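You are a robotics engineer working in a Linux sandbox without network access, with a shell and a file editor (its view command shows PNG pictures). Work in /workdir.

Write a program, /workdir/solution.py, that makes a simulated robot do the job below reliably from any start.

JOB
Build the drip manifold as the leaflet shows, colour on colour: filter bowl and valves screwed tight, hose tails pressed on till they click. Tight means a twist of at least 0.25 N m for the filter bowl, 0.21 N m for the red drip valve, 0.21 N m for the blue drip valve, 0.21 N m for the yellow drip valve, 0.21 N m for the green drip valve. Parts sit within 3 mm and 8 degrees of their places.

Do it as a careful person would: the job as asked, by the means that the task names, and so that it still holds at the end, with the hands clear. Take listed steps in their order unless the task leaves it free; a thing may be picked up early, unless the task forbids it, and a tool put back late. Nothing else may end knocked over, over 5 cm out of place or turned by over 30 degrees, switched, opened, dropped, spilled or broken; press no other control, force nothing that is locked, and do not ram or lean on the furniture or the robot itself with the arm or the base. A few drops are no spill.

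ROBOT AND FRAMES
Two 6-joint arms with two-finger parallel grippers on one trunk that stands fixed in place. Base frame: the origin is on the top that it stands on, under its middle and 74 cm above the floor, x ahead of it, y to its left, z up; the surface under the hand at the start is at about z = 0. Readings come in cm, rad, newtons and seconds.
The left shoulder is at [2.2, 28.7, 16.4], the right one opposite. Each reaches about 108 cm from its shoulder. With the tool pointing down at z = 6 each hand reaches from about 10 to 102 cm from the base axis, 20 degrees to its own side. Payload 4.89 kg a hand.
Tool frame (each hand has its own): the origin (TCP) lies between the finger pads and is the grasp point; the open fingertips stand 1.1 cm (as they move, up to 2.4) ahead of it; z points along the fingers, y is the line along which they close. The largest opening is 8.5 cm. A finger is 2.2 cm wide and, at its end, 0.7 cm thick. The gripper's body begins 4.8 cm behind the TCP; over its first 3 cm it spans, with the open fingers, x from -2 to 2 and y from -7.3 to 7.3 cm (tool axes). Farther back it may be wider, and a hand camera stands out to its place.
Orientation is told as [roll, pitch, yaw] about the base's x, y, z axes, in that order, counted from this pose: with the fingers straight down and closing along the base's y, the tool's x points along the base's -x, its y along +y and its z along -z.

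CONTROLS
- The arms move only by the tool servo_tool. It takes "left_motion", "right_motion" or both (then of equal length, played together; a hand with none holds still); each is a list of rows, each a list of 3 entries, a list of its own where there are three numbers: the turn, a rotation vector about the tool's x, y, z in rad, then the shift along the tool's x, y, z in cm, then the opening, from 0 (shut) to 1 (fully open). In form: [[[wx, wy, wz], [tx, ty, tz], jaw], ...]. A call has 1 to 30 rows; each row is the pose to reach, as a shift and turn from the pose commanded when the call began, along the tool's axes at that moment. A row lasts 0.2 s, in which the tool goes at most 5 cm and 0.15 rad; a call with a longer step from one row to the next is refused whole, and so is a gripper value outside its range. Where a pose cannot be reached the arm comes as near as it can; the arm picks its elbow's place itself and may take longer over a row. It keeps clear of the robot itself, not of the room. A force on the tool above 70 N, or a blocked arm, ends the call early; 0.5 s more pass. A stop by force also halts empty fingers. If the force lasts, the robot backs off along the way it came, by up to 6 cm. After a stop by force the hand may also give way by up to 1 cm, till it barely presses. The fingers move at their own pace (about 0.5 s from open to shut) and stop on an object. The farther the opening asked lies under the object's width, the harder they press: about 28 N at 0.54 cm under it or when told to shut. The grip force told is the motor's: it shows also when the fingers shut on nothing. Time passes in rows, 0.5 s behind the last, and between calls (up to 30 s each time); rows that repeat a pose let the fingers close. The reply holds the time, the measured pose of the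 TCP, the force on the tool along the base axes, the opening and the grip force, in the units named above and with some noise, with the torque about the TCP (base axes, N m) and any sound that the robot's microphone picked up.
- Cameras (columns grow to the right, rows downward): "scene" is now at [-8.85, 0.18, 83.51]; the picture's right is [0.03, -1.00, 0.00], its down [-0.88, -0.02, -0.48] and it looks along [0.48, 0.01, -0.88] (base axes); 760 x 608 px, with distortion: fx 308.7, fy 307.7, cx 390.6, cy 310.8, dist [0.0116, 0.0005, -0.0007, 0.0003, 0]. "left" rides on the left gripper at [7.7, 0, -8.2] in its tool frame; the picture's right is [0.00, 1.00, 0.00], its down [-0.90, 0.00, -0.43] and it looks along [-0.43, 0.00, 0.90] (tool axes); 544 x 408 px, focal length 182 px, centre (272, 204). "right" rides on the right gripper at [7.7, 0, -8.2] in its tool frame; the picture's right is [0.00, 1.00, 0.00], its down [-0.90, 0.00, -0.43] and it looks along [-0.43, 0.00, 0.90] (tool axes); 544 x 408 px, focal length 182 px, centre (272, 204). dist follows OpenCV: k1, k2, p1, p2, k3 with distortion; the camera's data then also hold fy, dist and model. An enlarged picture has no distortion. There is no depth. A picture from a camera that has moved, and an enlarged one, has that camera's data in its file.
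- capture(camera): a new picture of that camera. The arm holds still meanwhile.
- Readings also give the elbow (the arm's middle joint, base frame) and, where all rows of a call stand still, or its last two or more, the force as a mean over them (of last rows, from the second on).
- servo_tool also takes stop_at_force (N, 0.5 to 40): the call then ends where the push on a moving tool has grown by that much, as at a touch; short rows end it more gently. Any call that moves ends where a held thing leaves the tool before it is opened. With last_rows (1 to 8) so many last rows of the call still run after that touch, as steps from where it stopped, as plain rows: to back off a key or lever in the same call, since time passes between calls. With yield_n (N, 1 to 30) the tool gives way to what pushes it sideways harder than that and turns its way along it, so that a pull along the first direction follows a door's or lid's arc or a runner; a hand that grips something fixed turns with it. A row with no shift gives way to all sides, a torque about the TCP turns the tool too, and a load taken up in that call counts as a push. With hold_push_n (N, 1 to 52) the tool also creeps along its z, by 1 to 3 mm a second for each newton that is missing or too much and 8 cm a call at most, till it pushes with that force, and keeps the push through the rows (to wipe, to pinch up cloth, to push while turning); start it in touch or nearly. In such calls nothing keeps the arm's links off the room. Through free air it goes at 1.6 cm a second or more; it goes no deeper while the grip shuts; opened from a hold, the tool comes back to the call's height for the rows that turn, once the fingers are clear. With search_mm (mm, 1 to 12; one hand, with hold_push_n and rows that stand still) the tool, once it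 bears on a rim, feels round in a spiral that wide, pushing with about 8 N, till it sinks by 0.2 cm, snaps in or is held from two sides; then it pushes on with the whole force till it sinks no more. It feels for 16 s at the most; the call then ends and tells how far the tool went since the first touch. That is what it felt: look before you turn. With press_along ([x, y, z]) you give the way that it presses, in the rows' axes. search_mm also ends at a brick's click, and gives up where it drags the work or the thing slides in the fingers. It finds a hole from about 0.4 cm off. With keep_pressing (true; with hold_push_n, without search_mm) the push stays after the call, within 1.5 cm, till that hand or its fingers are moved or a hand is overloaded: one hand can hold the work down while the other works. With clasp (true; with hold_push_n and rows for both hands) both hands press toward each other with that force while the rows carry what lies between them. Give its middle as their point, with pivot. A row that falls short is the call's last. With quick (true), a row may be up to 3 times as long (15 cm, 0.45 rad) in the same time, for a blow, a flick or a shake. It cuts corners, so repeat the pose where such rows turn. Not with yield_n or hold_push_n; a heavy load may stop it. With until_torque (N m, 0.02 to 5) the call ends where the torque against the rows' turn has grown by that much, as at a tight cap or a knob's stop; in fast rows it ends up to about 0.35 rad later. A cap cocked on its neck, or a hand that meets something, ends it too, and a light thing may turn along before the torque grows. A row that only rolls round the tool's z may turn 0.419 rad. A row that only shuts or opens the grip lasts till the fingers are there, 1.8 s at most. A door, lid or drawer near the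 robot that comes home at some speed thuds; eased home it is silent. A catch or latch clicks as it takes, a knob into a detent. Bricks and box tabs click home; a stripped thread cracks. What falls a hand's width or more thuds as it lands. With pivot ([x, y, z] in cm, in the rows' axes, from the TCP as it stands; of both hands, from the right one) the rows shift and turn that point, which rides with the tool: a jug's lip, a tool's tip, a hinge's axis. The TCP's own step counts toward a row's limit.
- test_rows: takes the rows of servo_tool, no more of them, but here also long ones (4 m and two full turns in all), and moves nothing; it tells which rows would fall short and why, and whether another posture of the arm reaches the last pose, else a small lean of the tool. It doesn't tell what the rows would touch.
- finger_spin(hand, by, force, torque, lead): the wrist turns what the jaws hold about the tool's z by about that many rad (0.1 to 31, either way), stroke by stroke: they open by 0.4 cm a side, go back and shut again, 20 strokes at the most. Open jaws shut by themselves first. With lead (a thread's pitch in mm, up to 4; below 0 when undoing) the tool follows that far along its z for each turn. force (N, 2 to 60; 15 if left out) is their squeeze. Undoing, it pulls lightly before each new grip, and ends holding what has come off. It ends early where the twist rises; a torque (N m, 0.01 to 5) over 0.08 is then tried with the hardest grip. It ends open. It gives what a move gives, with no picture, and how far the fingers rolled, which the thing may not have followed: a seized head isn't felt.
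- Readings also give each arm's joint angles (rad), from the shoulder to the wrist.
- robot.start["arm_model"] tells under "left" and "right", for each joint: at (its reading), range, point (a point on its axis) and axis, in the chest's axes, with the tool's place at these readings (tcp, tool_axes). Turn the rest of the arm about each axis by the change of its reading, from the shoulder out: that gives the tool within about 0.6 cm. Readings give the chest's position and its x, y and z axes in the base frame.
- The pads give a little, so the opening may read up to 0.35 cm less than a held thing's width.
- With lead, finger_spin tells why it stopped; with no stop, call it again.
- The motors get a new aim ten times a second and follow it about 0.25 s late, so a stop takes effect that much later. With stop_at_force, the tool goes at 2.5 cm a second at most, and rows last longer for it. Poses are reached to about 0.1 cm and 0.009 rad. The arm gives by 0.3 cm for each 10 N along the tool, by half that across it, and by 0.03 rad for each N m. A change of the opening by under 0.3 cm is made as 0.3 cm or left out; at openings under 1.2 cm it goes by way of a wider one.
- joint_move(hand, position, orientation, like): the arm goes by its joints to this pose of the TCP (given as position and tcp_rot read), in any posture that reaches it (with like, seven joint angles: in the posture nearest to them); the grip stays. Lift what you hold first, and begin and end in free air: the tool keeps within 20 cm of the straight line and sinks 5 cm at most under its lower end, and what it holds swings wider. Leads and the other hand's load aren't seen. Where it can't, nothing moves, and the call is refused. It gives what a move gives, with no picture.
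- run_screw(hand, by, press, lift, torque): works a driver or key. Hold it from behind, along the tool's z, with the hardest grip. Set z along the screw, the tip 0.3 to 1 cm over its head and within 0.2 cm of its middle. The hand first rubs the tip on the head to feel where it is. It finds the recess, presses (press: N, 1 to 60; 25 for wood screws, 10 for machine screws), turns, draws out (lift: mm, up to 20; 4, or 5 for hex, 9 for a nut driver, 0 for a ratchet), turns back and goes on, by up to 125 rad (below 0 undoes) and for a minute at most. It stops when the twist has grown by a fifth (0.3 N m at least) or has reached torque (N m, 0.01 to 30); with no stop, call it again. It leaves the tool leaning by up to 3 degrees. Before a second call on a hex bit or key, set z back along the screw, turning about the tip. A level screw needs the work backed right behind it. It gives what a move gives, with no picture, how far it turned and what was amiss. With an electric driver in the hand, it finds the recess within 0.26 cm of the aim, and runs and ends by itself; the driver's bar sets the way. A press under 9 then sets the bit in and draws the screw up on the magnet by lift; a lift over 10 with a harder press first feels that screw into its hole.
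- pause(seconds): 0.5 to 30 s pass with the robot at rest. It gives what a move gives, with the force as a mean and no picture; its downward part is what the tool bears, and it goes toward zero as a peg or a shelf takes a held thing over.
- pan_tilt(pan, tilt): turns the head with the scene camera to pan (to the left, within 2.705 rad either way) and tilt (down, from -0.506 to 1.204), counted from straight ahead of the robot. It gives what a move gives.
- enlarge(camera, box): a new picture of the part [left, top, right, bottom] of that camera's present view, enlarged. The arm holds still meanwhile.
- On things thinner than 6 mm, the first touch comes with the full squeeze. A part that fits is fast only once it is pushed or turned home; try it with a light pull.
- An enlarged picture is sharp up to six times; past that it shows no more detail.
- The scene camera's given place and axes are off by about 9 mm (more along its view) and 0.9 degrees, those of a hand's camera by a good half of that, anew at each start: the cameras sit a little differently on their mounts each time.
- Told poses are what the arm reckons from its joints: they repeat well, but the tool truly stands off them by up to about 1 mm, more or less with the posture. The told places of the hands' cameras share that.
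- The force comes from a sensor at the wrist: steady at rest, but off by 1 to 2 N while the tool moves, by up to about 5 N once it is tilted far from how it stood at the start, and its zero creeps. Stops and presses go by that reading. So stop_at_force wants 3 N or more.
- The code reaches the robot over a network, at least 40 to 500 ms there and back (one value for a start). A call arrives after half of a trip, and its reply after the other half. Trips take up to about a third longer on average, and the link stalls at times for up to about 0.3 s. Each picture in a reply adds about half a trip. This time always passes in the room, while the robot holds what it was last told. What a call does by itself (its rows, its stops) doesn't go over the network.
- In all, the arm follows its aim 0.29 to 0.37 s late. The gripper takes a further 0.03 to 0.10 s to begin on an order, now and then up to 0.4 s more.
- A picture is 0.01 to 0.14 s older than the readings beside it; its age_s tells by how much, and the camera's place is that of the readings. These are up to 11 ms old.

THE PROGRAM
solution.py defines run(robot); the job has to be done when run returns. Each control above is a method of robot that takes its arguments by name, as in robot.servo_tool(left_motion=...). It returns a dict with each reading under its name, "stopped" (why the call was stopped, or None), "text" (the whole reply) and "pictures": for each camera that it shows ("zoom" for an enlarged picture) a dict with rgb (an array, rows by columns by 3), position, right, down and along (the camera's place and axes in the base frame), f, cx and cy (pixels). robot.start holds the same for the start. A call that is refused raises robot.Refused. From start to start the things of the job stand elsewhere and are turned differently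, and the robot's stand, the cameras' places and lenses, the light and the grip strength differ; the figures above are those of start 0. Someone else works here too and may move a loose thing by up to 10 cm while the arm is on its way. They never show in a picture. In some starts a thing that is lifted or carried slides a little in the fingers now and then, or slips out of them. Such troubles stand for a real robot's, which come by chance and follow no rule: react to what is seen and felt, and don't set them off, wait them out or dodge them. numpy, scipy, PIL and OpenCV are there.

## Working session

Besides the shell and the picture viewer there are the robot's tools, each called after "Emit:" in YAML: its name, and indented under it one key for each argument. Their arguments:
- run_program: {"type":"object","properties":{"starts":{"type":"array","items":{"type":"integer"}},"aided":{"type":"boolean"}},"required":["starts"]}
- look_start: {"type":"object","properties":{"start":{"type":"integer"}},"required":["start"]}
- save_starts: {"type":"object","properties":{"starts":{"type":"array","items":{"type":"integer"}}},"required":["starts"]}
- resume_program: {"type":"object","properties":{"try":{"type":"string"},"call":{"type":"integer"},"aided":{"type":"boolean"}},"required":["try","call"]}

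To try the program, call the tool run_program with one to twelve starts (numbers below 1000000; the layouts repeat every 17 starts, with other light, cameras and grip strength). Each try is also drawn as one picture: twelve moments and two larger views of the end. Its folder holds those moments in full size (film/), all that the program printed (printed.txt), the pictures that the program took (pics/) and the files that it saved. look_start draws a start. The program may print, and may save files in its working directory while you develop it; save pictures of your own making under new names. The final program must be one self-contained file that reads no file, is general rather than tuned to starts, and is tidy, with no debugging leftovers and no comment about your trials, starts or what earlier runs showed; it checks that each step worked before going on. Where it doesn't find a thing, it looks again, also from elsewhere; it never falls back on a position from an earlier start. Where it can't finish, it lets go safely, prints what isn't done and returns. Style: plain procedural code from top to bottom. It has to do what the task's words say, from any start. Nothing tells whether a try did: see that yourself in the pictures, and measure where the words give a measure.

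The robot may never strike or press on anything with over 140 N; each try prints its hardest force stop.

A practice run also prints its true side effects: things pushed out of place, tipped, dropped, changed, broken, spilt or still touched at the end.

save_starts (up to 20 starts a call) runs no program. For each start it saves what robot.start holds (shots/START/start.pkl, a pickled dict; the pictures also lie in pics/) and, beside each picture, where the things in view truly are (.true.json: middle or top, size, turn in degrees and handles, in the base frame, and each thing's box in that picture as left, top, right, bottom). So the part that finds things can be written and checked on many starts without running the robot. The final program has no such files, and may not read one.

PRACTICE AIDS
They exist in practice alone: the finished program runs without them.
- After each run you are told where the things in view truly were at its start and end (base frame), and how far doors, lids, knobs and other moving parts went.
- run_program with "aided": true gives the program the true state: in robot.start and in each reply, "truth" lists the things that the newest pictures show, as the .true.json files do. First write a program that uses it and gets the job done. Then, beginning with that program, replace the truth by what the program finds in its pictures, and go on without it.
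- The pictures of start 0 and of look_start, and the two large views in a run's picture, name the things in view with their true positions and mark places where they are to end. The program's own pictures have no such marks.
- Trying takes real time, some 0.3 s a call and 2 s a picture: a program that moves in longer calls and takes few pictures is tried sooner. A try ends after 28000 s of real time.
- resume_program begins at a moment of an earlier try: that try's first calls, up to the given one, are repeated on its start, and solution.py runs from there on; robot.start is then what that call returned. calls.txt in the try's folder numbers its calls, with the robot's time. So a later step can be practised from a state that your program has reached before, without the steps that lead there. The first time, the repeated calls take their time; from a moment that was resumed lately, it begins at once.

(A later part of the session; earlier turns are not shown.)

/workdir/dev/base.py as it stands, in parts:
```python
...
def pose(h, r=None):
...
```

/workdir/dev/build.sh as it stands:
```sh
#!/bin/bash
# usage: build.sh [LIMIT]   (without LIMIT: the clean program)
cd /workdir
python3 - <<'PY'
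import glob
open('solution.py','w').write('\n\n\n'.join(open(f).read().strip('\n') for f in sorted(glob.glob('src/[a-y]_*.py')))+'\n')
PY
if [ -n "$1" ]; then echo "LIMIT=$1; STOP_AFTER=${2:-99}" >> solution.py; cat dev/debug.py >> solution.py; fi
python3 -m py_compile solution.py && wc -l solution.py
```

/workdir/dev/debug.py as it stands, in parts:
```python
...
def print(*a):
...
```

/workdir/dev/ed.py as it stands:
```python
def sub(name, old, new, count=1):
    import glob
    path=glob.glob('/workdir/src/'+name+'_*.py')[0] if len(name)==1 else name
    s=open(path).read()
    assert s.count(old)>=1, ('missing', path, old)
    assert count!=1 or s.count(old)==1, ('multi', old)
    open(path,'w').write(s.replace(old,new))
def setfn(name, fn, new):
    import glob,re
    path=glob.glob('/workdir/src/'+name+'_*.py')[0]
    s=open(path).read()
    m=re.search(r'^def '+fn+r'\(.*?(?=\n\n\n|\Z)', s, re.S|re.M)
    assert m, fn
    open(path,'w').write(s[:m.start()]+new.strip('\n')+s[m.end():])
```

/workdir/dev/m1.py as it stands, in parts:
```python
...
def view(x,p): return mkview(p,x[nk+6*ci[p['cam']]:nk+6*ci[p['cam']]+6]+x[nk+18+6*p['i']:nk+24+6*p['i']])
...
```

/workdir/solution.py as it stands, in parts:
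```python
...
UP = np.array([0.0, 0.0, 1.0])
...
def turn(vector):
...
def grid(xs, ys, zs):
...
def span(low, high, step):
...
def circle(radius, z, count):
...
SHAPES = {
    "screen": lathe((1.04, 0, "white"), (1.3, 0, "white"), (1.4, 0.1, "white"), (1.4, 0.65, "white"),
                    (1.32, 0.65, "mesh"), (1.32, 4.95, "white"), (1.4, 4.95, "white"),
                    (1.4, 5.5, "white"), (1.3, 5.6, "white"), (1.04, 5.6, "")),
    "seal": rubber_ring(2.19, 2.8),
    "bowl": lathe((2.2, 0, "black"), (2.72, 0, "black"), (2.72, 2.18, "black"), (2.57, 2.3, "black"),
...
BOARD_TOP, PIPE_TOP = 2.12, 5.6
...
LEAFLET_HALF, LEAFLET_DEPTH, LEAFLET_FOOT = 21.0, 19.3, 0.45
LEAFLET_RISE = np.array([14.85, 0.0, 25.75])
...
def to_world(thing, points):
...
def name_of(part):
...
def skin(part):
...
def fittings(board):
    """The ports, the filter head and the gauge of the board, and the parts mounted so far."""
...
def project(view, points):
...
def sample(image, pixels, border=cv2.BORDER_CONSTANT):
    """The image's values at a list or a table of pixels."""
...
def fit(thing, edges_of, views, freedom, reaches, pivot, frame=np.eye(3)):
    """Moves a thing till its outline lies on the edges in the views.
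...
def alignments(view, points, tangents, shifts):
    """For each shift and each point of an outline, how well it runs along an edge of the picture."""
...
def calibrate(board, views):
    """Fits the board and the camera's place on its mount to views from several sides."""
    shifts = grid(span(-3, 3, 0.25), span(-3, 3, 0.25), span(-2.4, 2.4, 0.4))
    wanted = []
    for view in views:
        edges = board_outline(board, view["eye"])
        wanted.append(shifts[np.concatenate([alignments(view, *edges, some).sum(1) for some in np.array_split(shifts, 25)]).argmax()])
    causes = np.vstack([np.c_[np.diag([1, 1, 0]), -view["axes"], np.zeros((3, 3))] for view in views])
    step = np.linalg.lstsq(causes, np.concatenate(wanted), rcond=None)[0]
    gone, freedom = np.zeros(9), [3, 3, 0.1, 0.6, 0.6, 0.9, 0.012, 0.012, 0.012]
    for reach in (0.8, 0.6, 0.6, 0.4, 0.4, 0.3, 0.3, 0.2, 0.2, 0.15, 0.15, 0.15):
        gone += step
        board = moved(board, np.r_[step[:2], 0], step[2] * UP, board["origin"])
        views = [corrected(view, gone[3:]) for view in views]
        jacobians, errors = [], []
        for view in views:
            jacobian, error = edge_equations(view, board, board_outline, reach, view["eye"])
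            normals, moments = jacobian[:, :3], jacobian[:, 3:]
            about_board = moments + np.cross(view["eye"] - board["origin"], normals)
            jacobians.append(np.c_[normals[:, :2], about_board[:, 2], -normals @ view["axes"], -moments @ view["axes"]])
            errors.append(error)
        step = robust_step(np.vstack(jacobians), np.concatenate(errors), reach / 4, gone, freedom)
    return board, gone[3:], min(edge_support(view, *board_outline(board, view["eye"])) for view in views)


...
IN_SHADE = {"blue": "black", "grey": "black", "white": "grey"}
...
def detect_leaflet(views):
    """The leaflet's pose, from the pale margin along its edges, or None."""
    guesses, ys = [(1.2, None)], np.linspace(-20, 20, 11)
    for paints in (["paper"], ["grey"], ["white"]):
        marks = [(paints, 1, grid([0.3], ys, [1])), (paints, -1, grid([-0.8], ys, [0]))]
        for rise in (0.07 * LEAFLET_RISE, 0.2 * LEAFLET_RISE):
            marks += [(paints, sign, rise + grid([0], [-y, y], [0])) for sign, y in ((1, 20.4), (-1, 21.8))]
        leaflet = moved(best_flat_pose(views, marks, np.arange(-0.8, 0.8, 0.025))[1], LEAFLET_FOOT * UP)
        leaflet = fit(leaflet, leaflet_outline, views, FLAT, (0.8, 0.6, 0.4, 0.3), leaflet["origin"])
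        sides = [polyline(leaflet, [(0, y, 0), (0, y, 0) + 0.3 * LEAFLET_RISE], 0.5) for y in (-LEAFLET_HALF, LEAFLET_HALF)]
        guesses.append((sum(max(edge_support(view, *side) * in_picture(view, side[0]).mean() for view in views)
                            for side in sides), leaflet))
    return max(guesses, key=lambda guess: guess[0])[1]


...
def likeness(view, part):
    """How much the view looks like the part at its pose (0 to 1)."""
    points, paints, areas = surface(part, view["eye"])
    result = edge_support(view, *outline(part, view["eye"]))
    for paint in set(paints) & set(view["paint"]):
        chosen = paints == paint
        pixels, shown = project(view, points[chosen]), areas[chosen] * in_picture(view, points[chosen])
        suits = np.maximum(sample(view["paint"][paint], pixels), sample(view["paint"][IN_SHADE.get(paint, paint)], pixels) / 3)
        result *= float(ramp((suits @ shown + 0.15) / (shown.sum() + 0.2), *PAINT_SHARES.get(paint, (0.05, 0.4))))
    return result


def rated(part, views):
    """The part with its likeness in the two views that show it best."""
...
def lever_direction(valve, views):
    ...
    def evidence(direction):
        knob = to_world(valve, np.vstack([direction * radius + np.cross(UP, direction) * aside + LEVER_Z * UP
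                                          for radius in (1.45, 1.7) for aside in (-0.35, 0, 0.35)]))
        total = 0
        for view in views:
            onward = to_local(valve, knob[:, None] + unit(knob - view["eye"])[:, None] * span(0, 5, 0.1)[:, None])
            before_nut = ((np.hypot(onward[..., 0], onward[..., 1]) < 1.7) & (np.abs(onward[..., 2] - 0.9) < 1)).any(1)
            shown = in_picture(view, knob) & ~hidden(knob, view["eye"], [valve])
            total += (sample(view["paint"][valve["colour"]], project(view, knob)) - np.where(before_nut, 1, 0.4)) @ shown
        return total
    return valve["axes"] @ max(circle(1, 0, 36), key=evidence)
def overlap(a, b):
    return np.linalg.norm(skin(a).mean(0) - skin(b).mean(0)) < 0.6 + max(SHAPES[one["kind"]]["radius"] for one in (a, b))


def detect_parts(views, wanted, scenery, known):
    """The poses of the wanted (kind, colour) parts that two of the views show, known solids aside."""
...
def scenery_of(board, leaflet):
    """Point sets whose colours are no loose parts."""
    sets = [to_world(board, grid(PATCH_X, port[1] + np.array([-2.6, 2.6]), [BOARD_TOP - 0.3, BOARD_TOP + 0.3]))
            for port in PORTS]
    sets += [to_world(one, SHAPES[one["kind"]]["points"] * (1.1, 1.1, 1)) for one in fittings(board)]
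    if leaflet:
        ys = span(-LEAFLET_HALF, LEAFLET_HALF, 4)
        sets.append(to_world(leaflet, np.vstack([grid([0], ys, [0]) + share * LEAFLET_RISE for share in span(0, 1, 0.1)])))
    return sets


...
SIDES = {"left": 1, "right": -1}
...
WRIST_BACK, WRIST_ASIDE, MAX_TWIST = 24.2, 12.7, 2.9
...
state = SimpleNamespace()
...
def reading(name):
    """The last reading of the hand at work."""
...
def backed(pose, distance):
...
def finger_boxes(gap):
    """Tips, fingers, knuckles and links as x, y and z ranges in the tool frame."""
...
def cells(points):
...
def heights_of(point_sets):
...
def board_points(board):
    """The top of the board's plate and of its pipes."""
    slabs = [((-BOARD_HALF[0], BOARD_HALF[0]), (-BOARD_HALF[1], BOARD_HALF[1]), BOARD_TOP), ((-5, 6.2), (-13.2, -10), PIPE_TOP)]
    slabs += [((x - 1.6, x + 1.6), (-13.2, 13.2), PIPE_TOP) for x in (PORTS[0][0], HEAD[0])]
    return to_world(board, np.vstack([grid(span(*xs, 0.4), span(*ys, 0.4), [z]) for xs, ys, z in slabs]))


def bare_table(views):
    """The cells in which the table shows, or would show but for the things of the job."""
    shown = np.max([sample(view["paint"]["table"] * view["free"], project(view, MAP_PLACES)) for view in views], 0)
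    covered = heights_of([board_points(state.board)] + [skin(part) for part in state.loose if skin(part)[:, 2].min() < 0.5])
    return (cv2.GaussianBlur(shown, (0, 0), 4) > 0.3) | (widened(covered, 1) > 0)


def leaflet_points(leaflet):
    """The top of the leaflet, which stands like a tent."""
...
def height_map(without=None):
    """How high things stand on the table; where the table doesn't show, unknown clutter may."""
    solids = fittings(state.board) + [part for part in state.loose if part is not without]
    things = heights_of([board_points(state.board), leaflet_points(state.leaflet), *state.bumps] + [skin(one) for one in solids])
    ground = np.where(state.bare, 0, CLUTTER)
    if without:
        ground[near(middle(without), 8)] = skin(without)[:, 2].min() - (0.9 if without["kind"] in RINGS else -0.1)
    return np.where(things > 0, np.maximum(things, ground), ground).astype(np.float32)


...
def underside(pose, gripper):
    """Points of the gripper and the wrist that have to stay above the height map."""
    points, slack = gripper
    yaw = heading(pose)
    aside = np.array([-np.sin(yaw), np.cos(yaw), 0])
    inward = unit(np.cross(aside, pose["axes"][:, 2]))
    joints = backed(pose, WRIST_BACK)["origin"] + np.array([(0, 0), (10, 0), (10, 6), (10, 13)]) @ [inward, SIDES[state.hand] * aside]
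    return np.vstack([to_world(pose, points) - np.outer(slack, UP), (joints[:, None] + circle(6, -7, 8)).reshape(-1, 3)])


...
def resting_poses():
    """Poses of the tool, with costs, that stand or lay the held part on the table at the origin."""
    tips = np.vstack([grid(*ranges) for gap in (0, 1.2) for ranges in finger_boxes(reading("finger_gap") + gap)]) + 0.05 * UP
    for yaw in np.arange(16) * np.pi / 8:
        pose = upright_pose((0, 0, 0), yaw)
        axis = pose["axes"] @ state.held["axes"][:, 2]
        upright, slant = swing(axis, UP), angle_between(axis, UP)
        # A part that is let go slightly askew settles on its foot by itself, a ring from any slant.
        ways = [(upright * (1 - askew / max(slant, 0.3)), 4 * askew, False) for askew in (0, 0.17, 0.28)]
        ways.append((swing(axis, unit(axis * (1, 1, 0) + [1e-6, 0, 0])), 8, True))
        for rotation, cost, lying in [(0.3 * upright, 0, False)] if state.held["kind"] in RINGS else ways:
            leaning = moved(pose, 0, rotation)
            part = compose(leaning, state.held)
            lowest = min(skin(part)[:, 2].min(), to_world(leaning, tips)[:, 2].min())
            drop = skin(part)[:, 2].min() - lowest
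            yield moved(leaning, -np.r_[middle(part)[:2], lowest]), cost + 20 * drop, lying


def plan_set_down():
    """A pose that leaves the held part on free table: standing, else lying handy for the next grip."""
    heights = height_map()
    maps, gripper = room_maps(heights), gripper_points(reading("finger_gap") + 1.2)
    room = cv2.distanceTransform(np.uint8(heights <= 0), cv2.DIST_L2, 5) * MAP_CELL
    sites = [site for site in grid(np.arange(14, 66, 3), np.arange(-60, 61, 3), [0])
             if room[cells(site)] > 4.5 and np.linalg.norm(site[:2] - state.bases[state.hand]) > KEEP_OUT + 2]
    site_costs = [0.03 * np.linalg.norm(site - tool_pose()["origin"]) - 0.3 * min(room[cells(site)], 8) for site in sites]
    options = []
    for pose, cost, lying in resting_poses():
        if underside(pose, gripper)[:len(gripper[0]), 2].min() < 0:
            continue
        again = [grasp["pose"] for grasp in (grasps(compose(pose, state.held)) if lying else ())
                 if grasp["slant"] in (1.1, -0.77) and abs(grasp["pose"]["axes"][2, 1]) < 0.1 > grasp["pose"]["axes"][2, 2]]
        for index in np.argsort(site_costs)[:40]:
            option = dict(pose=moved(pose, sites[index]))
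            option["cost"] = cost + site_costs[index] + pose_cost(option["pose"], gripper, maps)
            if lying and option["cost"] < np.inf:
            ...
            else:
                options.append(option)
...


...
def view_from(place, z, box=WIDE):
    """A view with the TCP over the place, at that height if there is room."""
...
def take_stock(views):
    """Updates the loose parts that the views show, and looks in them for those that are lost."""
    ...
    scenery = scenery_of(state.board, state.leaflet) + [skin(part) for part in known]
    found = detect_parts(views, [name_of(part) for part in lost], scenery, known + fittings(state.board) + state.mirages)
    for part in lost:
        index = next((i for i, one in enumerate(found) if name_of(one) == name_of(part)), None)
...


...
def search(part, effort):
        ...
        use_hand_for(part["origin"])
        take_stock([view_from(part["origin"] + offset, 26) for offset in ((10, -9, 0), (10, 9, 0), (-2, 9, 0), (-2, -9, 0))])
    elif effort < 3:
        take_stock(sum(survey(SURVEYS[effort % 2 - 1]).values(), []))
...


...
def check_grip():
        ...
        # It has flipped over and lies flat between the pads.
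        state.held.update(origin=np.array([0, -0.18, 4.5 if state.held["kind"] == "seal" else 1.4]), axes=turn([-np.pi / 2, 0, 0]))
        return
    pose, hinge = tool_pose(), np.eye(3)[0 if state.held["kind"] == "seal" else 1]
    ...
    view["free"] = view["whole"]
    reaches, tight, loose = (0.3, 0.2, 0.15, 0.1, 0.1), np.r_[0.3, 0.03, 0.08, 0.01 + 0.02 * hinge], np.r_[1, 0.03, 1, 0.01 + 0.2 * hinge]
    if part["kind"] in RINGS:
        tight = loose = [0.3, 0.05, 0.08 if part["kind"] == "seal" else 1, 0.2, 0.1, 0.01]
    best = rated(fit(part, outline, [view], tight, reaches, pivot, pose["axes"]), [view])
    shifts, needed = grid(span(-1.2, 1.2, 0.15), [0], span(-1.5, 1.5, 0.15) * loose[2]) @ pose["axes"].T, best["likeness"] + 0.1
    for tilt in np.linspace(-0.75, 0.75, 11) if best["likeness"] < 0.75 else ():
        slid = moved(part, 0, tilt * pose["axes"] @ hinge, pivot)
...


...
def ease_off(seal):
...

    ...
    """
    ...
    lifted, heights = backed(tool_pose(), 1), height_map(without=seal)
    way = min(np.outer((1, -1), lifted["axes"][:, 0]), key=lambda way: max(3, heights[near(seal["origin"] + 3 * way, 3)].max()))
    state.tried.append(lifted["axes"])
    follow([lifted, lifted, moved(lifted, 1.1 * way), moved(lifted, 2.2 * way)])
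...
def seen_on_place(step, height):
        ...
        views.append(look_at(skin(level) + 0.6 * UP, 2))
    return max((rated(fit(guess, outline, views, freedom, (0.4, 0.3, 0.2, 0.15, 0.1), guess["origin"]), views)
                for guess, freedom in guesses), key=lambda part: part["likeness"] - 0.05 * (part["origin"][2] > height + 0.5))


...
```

```bash
cd /workdir; python3 - <<'E'
import sys; sys.path.insert(0,'dev')
from ed import *
sub('b','''        wanted.append(shifts[np.concatenate([alignments(view, *edges, some).sum(1) for some in np.array_split(shifts, 25)]).argmax()])
''','''        scores = np.concatenate([alignments(view, *edges, some).sum(1) for some in np.array_split(shifts, 25)])
        wanted.append(shifts[scores.argmax()])
''')
sub('c','''        suits = np.maximum(sample(view["paint"][paint], pixels), sample(view["paint"][IN_SHADE.get(paint, paint)], pixels) / 3)
''','''        suits = np.maximum(sample(view["paint"][paint], pixels),
                           sample(view["paint"][IN_SHADE.get(paint, paint)], pixels) / 3)
''')
sub('c','''0.3 * LEAFLET_RISE], 0.5) for y in (-LEAFLET_HALF, LEAFLET_HALF)]''','''0.3 * LEAFLET_RISE], 0.5)
                 for y in (-LEAFLET_HALF, LEAFLET_HALF)]''')
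sub('c','''            total += (sample(view["paint"][valve["colour"]], project(view, knob)) - np.where(before_nut, 1, 0.4)) @ shown
''','''            coloured = sample(view["paint"][valve["colour"]], project(view, knob))
            total += (coloured - np.where(before_nut, 1, 0.4)) @ shown
''')
sub('c','''    return np.linalg.norm(skin(a).mean(0) - skin(b).mean(0)) < 0.6 + max(SHAPES[one["kind"]]["radius"] for one in (a, b))
''','''    radius = max(SHAPES[one["kind"]]["radius"] for one in (a, b))
    return np.linalg.norm(skin(a).mean(0) - skin(b).mean(0)) < radius + 0.6
''')
sub('c','''        sets.append(to_world(leaflet, np.vstack([grid([0], ys, [0]) + share * LEAFLET_RISE for share in span(0, 1, 0.1)])))
''','''        face = np.vstack([grid([0], ys, [0]) + share * LEAFLET_RISE for share in span(0, 1, 0.1)])
        sets.append(to_world(leaflet, face))
''')
sub('e','''BOARD_TOP), ((-5, 6.2), (-13.2, -10), PIPE_TOP)]''','''BOARD_TOP),
             ((-5, 6.2), (-13.2, -10), PIPE_TOP)]''')
sub('e','''    covered = heights_of([board_points(state.board)] + [skin(part) for part in state.loose if skin(part)[:, 2].min() < 0.5])
''','''    on_table = [skin(part) for part in state.loose if skin(part)[:, 2].min() < 0.5]
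    covered = heights_of([board_points(state.board)] + on_table)
''')
sub('e','''    things = heights_of([board_points(state.board), leaflet_points(state.leaflet), *state.bumps] + [skin(one) for one in solids])
''','''    things = heights_of([board_points(state.board), leaflet_points(state.leaflet), *state.bumps, *map(skin, solids)])
''')
sub('e','''    joints = backed(pose, WRIST_BACK)["origin"] + np.array([(0, 0), (10, 0), (10, 6), (10, 13)]) @ [inward, SIDES[state.hand] * aside]
    return np.vstack([to_world(pose, points) - np.outer(slack, UP), (joints[:, None] + circle(6, -7, 8)).reshape(-1, 3)])
''','''    offsets = np.array([(0, 0), (10, 0), (10, 6), (10, 13)]) @ [inward, SIDES[state.hand] * aside]
    wrist = backed(pose, WRIST_BACK)["origin"] + offsets[:, None] + circle(6, -7, 8)
    return np.vstack([to_world(pose, points) - np.outer(slack, UP), wrist.reshape(-1, 3)])
''')
sub('e','''    tips = np.vstack([grid(*ranges) for gap in (0, 1.2) for ranges in finger_boxes(reading("finger_gap") + gap)]) + 0.05 * UP
''','''    gap = reading("finger_gap")
    tips = np.vstack([grid(*ranges) for ranges in finger_boxes(gap) + finger_boxes(gap + 1.2)]) + 0.05 * UP
''')
sub('e','''- 0.3 * min(room[cells(site)], 8) for site in sites]''','''- 0.3 * min(room[cells(site)], 8)
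                  for site in sites]''')
sub('e','''                 if grasp["slant"] in (1.1, -0.77) and abs(grasp["pose"]["axes"][2, 1]) < 0.1 > grasp["pose"]["axes"][2, 2]]
''','''                 if grasp["slant"] in (1.1, -0.77)]
        again = [one for one in again if abs(one["axes"][2, 1]) < 0.1 and one["axes"][2, 2] < 0.1]
''')
sub('f','''    found = detect_parts(views, [name_of(part) for part in lost], scenery, known + fittings(state.board) + state.mirages)
''','''    taken = known + fittings(state.board) + state.mirages
    found = detect_parts(views, [name_of(part) for part in lost], scenery, taken)
''')
sub('f','''        take_stock([view_from(part["origin"] + offset, 26) for offset in ((10, -9, 0), (10, 9, 0), (-2, 9, 0), (-2, -9, 0))])
''','''        offsets = (10, -9, 0), (10, 9, 0), (-2, 9, 0), (-2, -9, 0)
        take_stock([view_from(part["origin"] + offset, 26) for offset in offsets])
''')
sub('f','''        state.held.update(origin=np.array([0, -0.18, 4.5 if state.held["kind"] == "seal" else 1.4]), axes=turn([-np.pi / 2, 0, 0]))
''','''        ahead = 4.5 if state.held["kind"] == "seal" else 1.4
        state.held.update(origin=np.array([0, -0.18, ahead]), axes=turn([-np.pi / 2, 0, 0]))
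''')
sub('f','''    reaches, tight, loose = (0.3, 0.2, 0.15, 0.1, 0.1), np.r_[0.3, 0.03, 0.08, 0.01 + 0.02 * hinge], np.r_[1, 0.03, 1, 0.01 + 0.2 * hinge]
''','''    reaches = (0.3, 0.2, 0.15, 0.1, 0.1)
    tight, loose = np.r_[0.3, 0.03, 0.08, 0.01 + 0.02 * hinge], np.r_[1, 0.03, 1, 0.01 + 0.2 * hinge]
''')
sub('f','''    shifts, needed = grid(span(-1.2, 1.2, 0.15), [0], span(-1.5, 1.5, 0.15) * loose[2]) @ pose["axes"].T, best["likeness"] + 0.1
''','''    shifts = grid(span(-1.2, 1.2, 0.15), [0], span(-1.5, 1.5, 0.15) * loose[2]) @ pose["axes"].T
    needed = best["likeness"] + 0.1
''')
sub('f','''lifted["axes"][:, 0]), key=lambda way''','''lifted["axes"][:, 0]),
              key=lambda way''')
sub('f','''    return max((rated(fit(guess, outline, views, freedom, (0.4, 0.3, 0.2, 0.15, 0.1), guess["origin"]), views)
                for guess, freedom in guesses), key=lambda part: part["likeness"] - 0.05 * (part["origin"][2] > height + 0.5))
''','''    fits = [rated(fit(guess, outline, views, freedom, (0.4, 0.3, 0.2, 0.15, 0.1), guess["origin"]), views)
            for guess, freedom in guesses]
    return max(fits, key=lambda part: part["likeness"] - 0.05 * (part["origin"][2] > height + 0.5))
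''')
E
dev/build.sh; awk 'length>120' solution.py | wc -l; python3 - <<'E'
# undefined global names
import symtable,builtins
s=open('/workdir/solution.py').read(); top=symtable.symtable(s,'s','exec'); G={x.get_name() for x in top.get_symbols() if x.is_assigned() or x.is_imported() or x.is_namespace()}
def walk(t):
    for x in t.get_symbols():
        if x.is_global() and x.get_name() not in G and not hasattr(builtins,x.get_name()): print('undefined',t.get_name(),x.get_name())
        if t.get_type()=='function' and x.is_local() and not x.is_referenced() and x.get_name()!='_' and not x.get_name().startswith('.') and not any(x.get_name() in c.get_identifiers() for c in t.get_children()): print('unused',t.get_name(),x.get_name())
    for c in t.get_children(): walk(c)
walk(top)
E
grep -n "while \|open(\|import \|truth" solution.py; timeout 500 python3 dev/t9.py 34 39 40 | cut -c1-400
```

```text
1728 solution.py
1
unused board_outline port
unused leaflet_outline eye
unused calibrate edges
unused detect_board marks
unused detect_leaflet rise
unused evidence direction
unused scenery_of ys
unused finger_boxes tip
unused finger_boxes half
unused room_maps heights
unused pose_cost where
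unused plan_on_board maps
unused plan_on_board gripper
unused plan_placing along
unused resting_poses slant
unused plan_set_down room
unused genexpr sure
6:from functools import lru_cache
7:from types import SimpleNamespace
9:import cv2
10:import numpy as np
11:from scipy.spatial.transform import Rotation
364:    """The step that lessens the errors, outliers aside, while gone + step keeps near freedom."""
34 0 10 rv 1.1w3.2/0.59/c4.1 ->(53,-48,t0.17) 0w3.2/0.00/c0.0 | gt -0.77w2.88/0.85/c4.7 ->(56,-30,t0.17) 0w2.88/0.00/c0.0 | bt -1.57w2.88/0.03/c5.8 ->(53,-48,t1.57) 1.1w2.88/0.47/c3.8 ->(53,-48,t0.17) 0w2.88/0.00/c0.0
39 5 12 gv -0.77w3.2/0.78/c4.2 ->(59,-18,t0.17) 0w3.2/0.00/c0.0 | yv -1.69w3.2/0.00/c5.8 ->(53,-39,t1.57) 1.1w3.2/0.47/c3.8 ->(53,-39,t0.17) 0w3.2/0.00/c0.0 | gt -1.57w2.88/0.08/c5.9 ->(50,-39,t1.57) 1.1w2.88/0.47/c3.8 ->(53,-39,t0.17) 0w2.88/0.00/c0.0
40 6 11 gv Nonew1.6/0.74/c14.7 ->(62,-30,t0.17) 0w3.2/0.00/c0.0 | yv -0.77w3.2/0.94/c4.5 ->(59,-18,t0.17) 0w3.2/0.00/c0.0 | bt -1.57w2.88/0.03/c5.8 ->(50,-39,t1.57) 1.1w2.88/0.47/c3.8 ->(50,-39,t0.17) 0w2.88/0.00/c0.0
```

```bash
cd /workdir; wc -l solution.py; python3 -m py_compile solution.py && echo ok; grep -n "open(\|pickle\|truth\|imwrite" solution.py | head
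```

```text
1728 solution.py
ok
```

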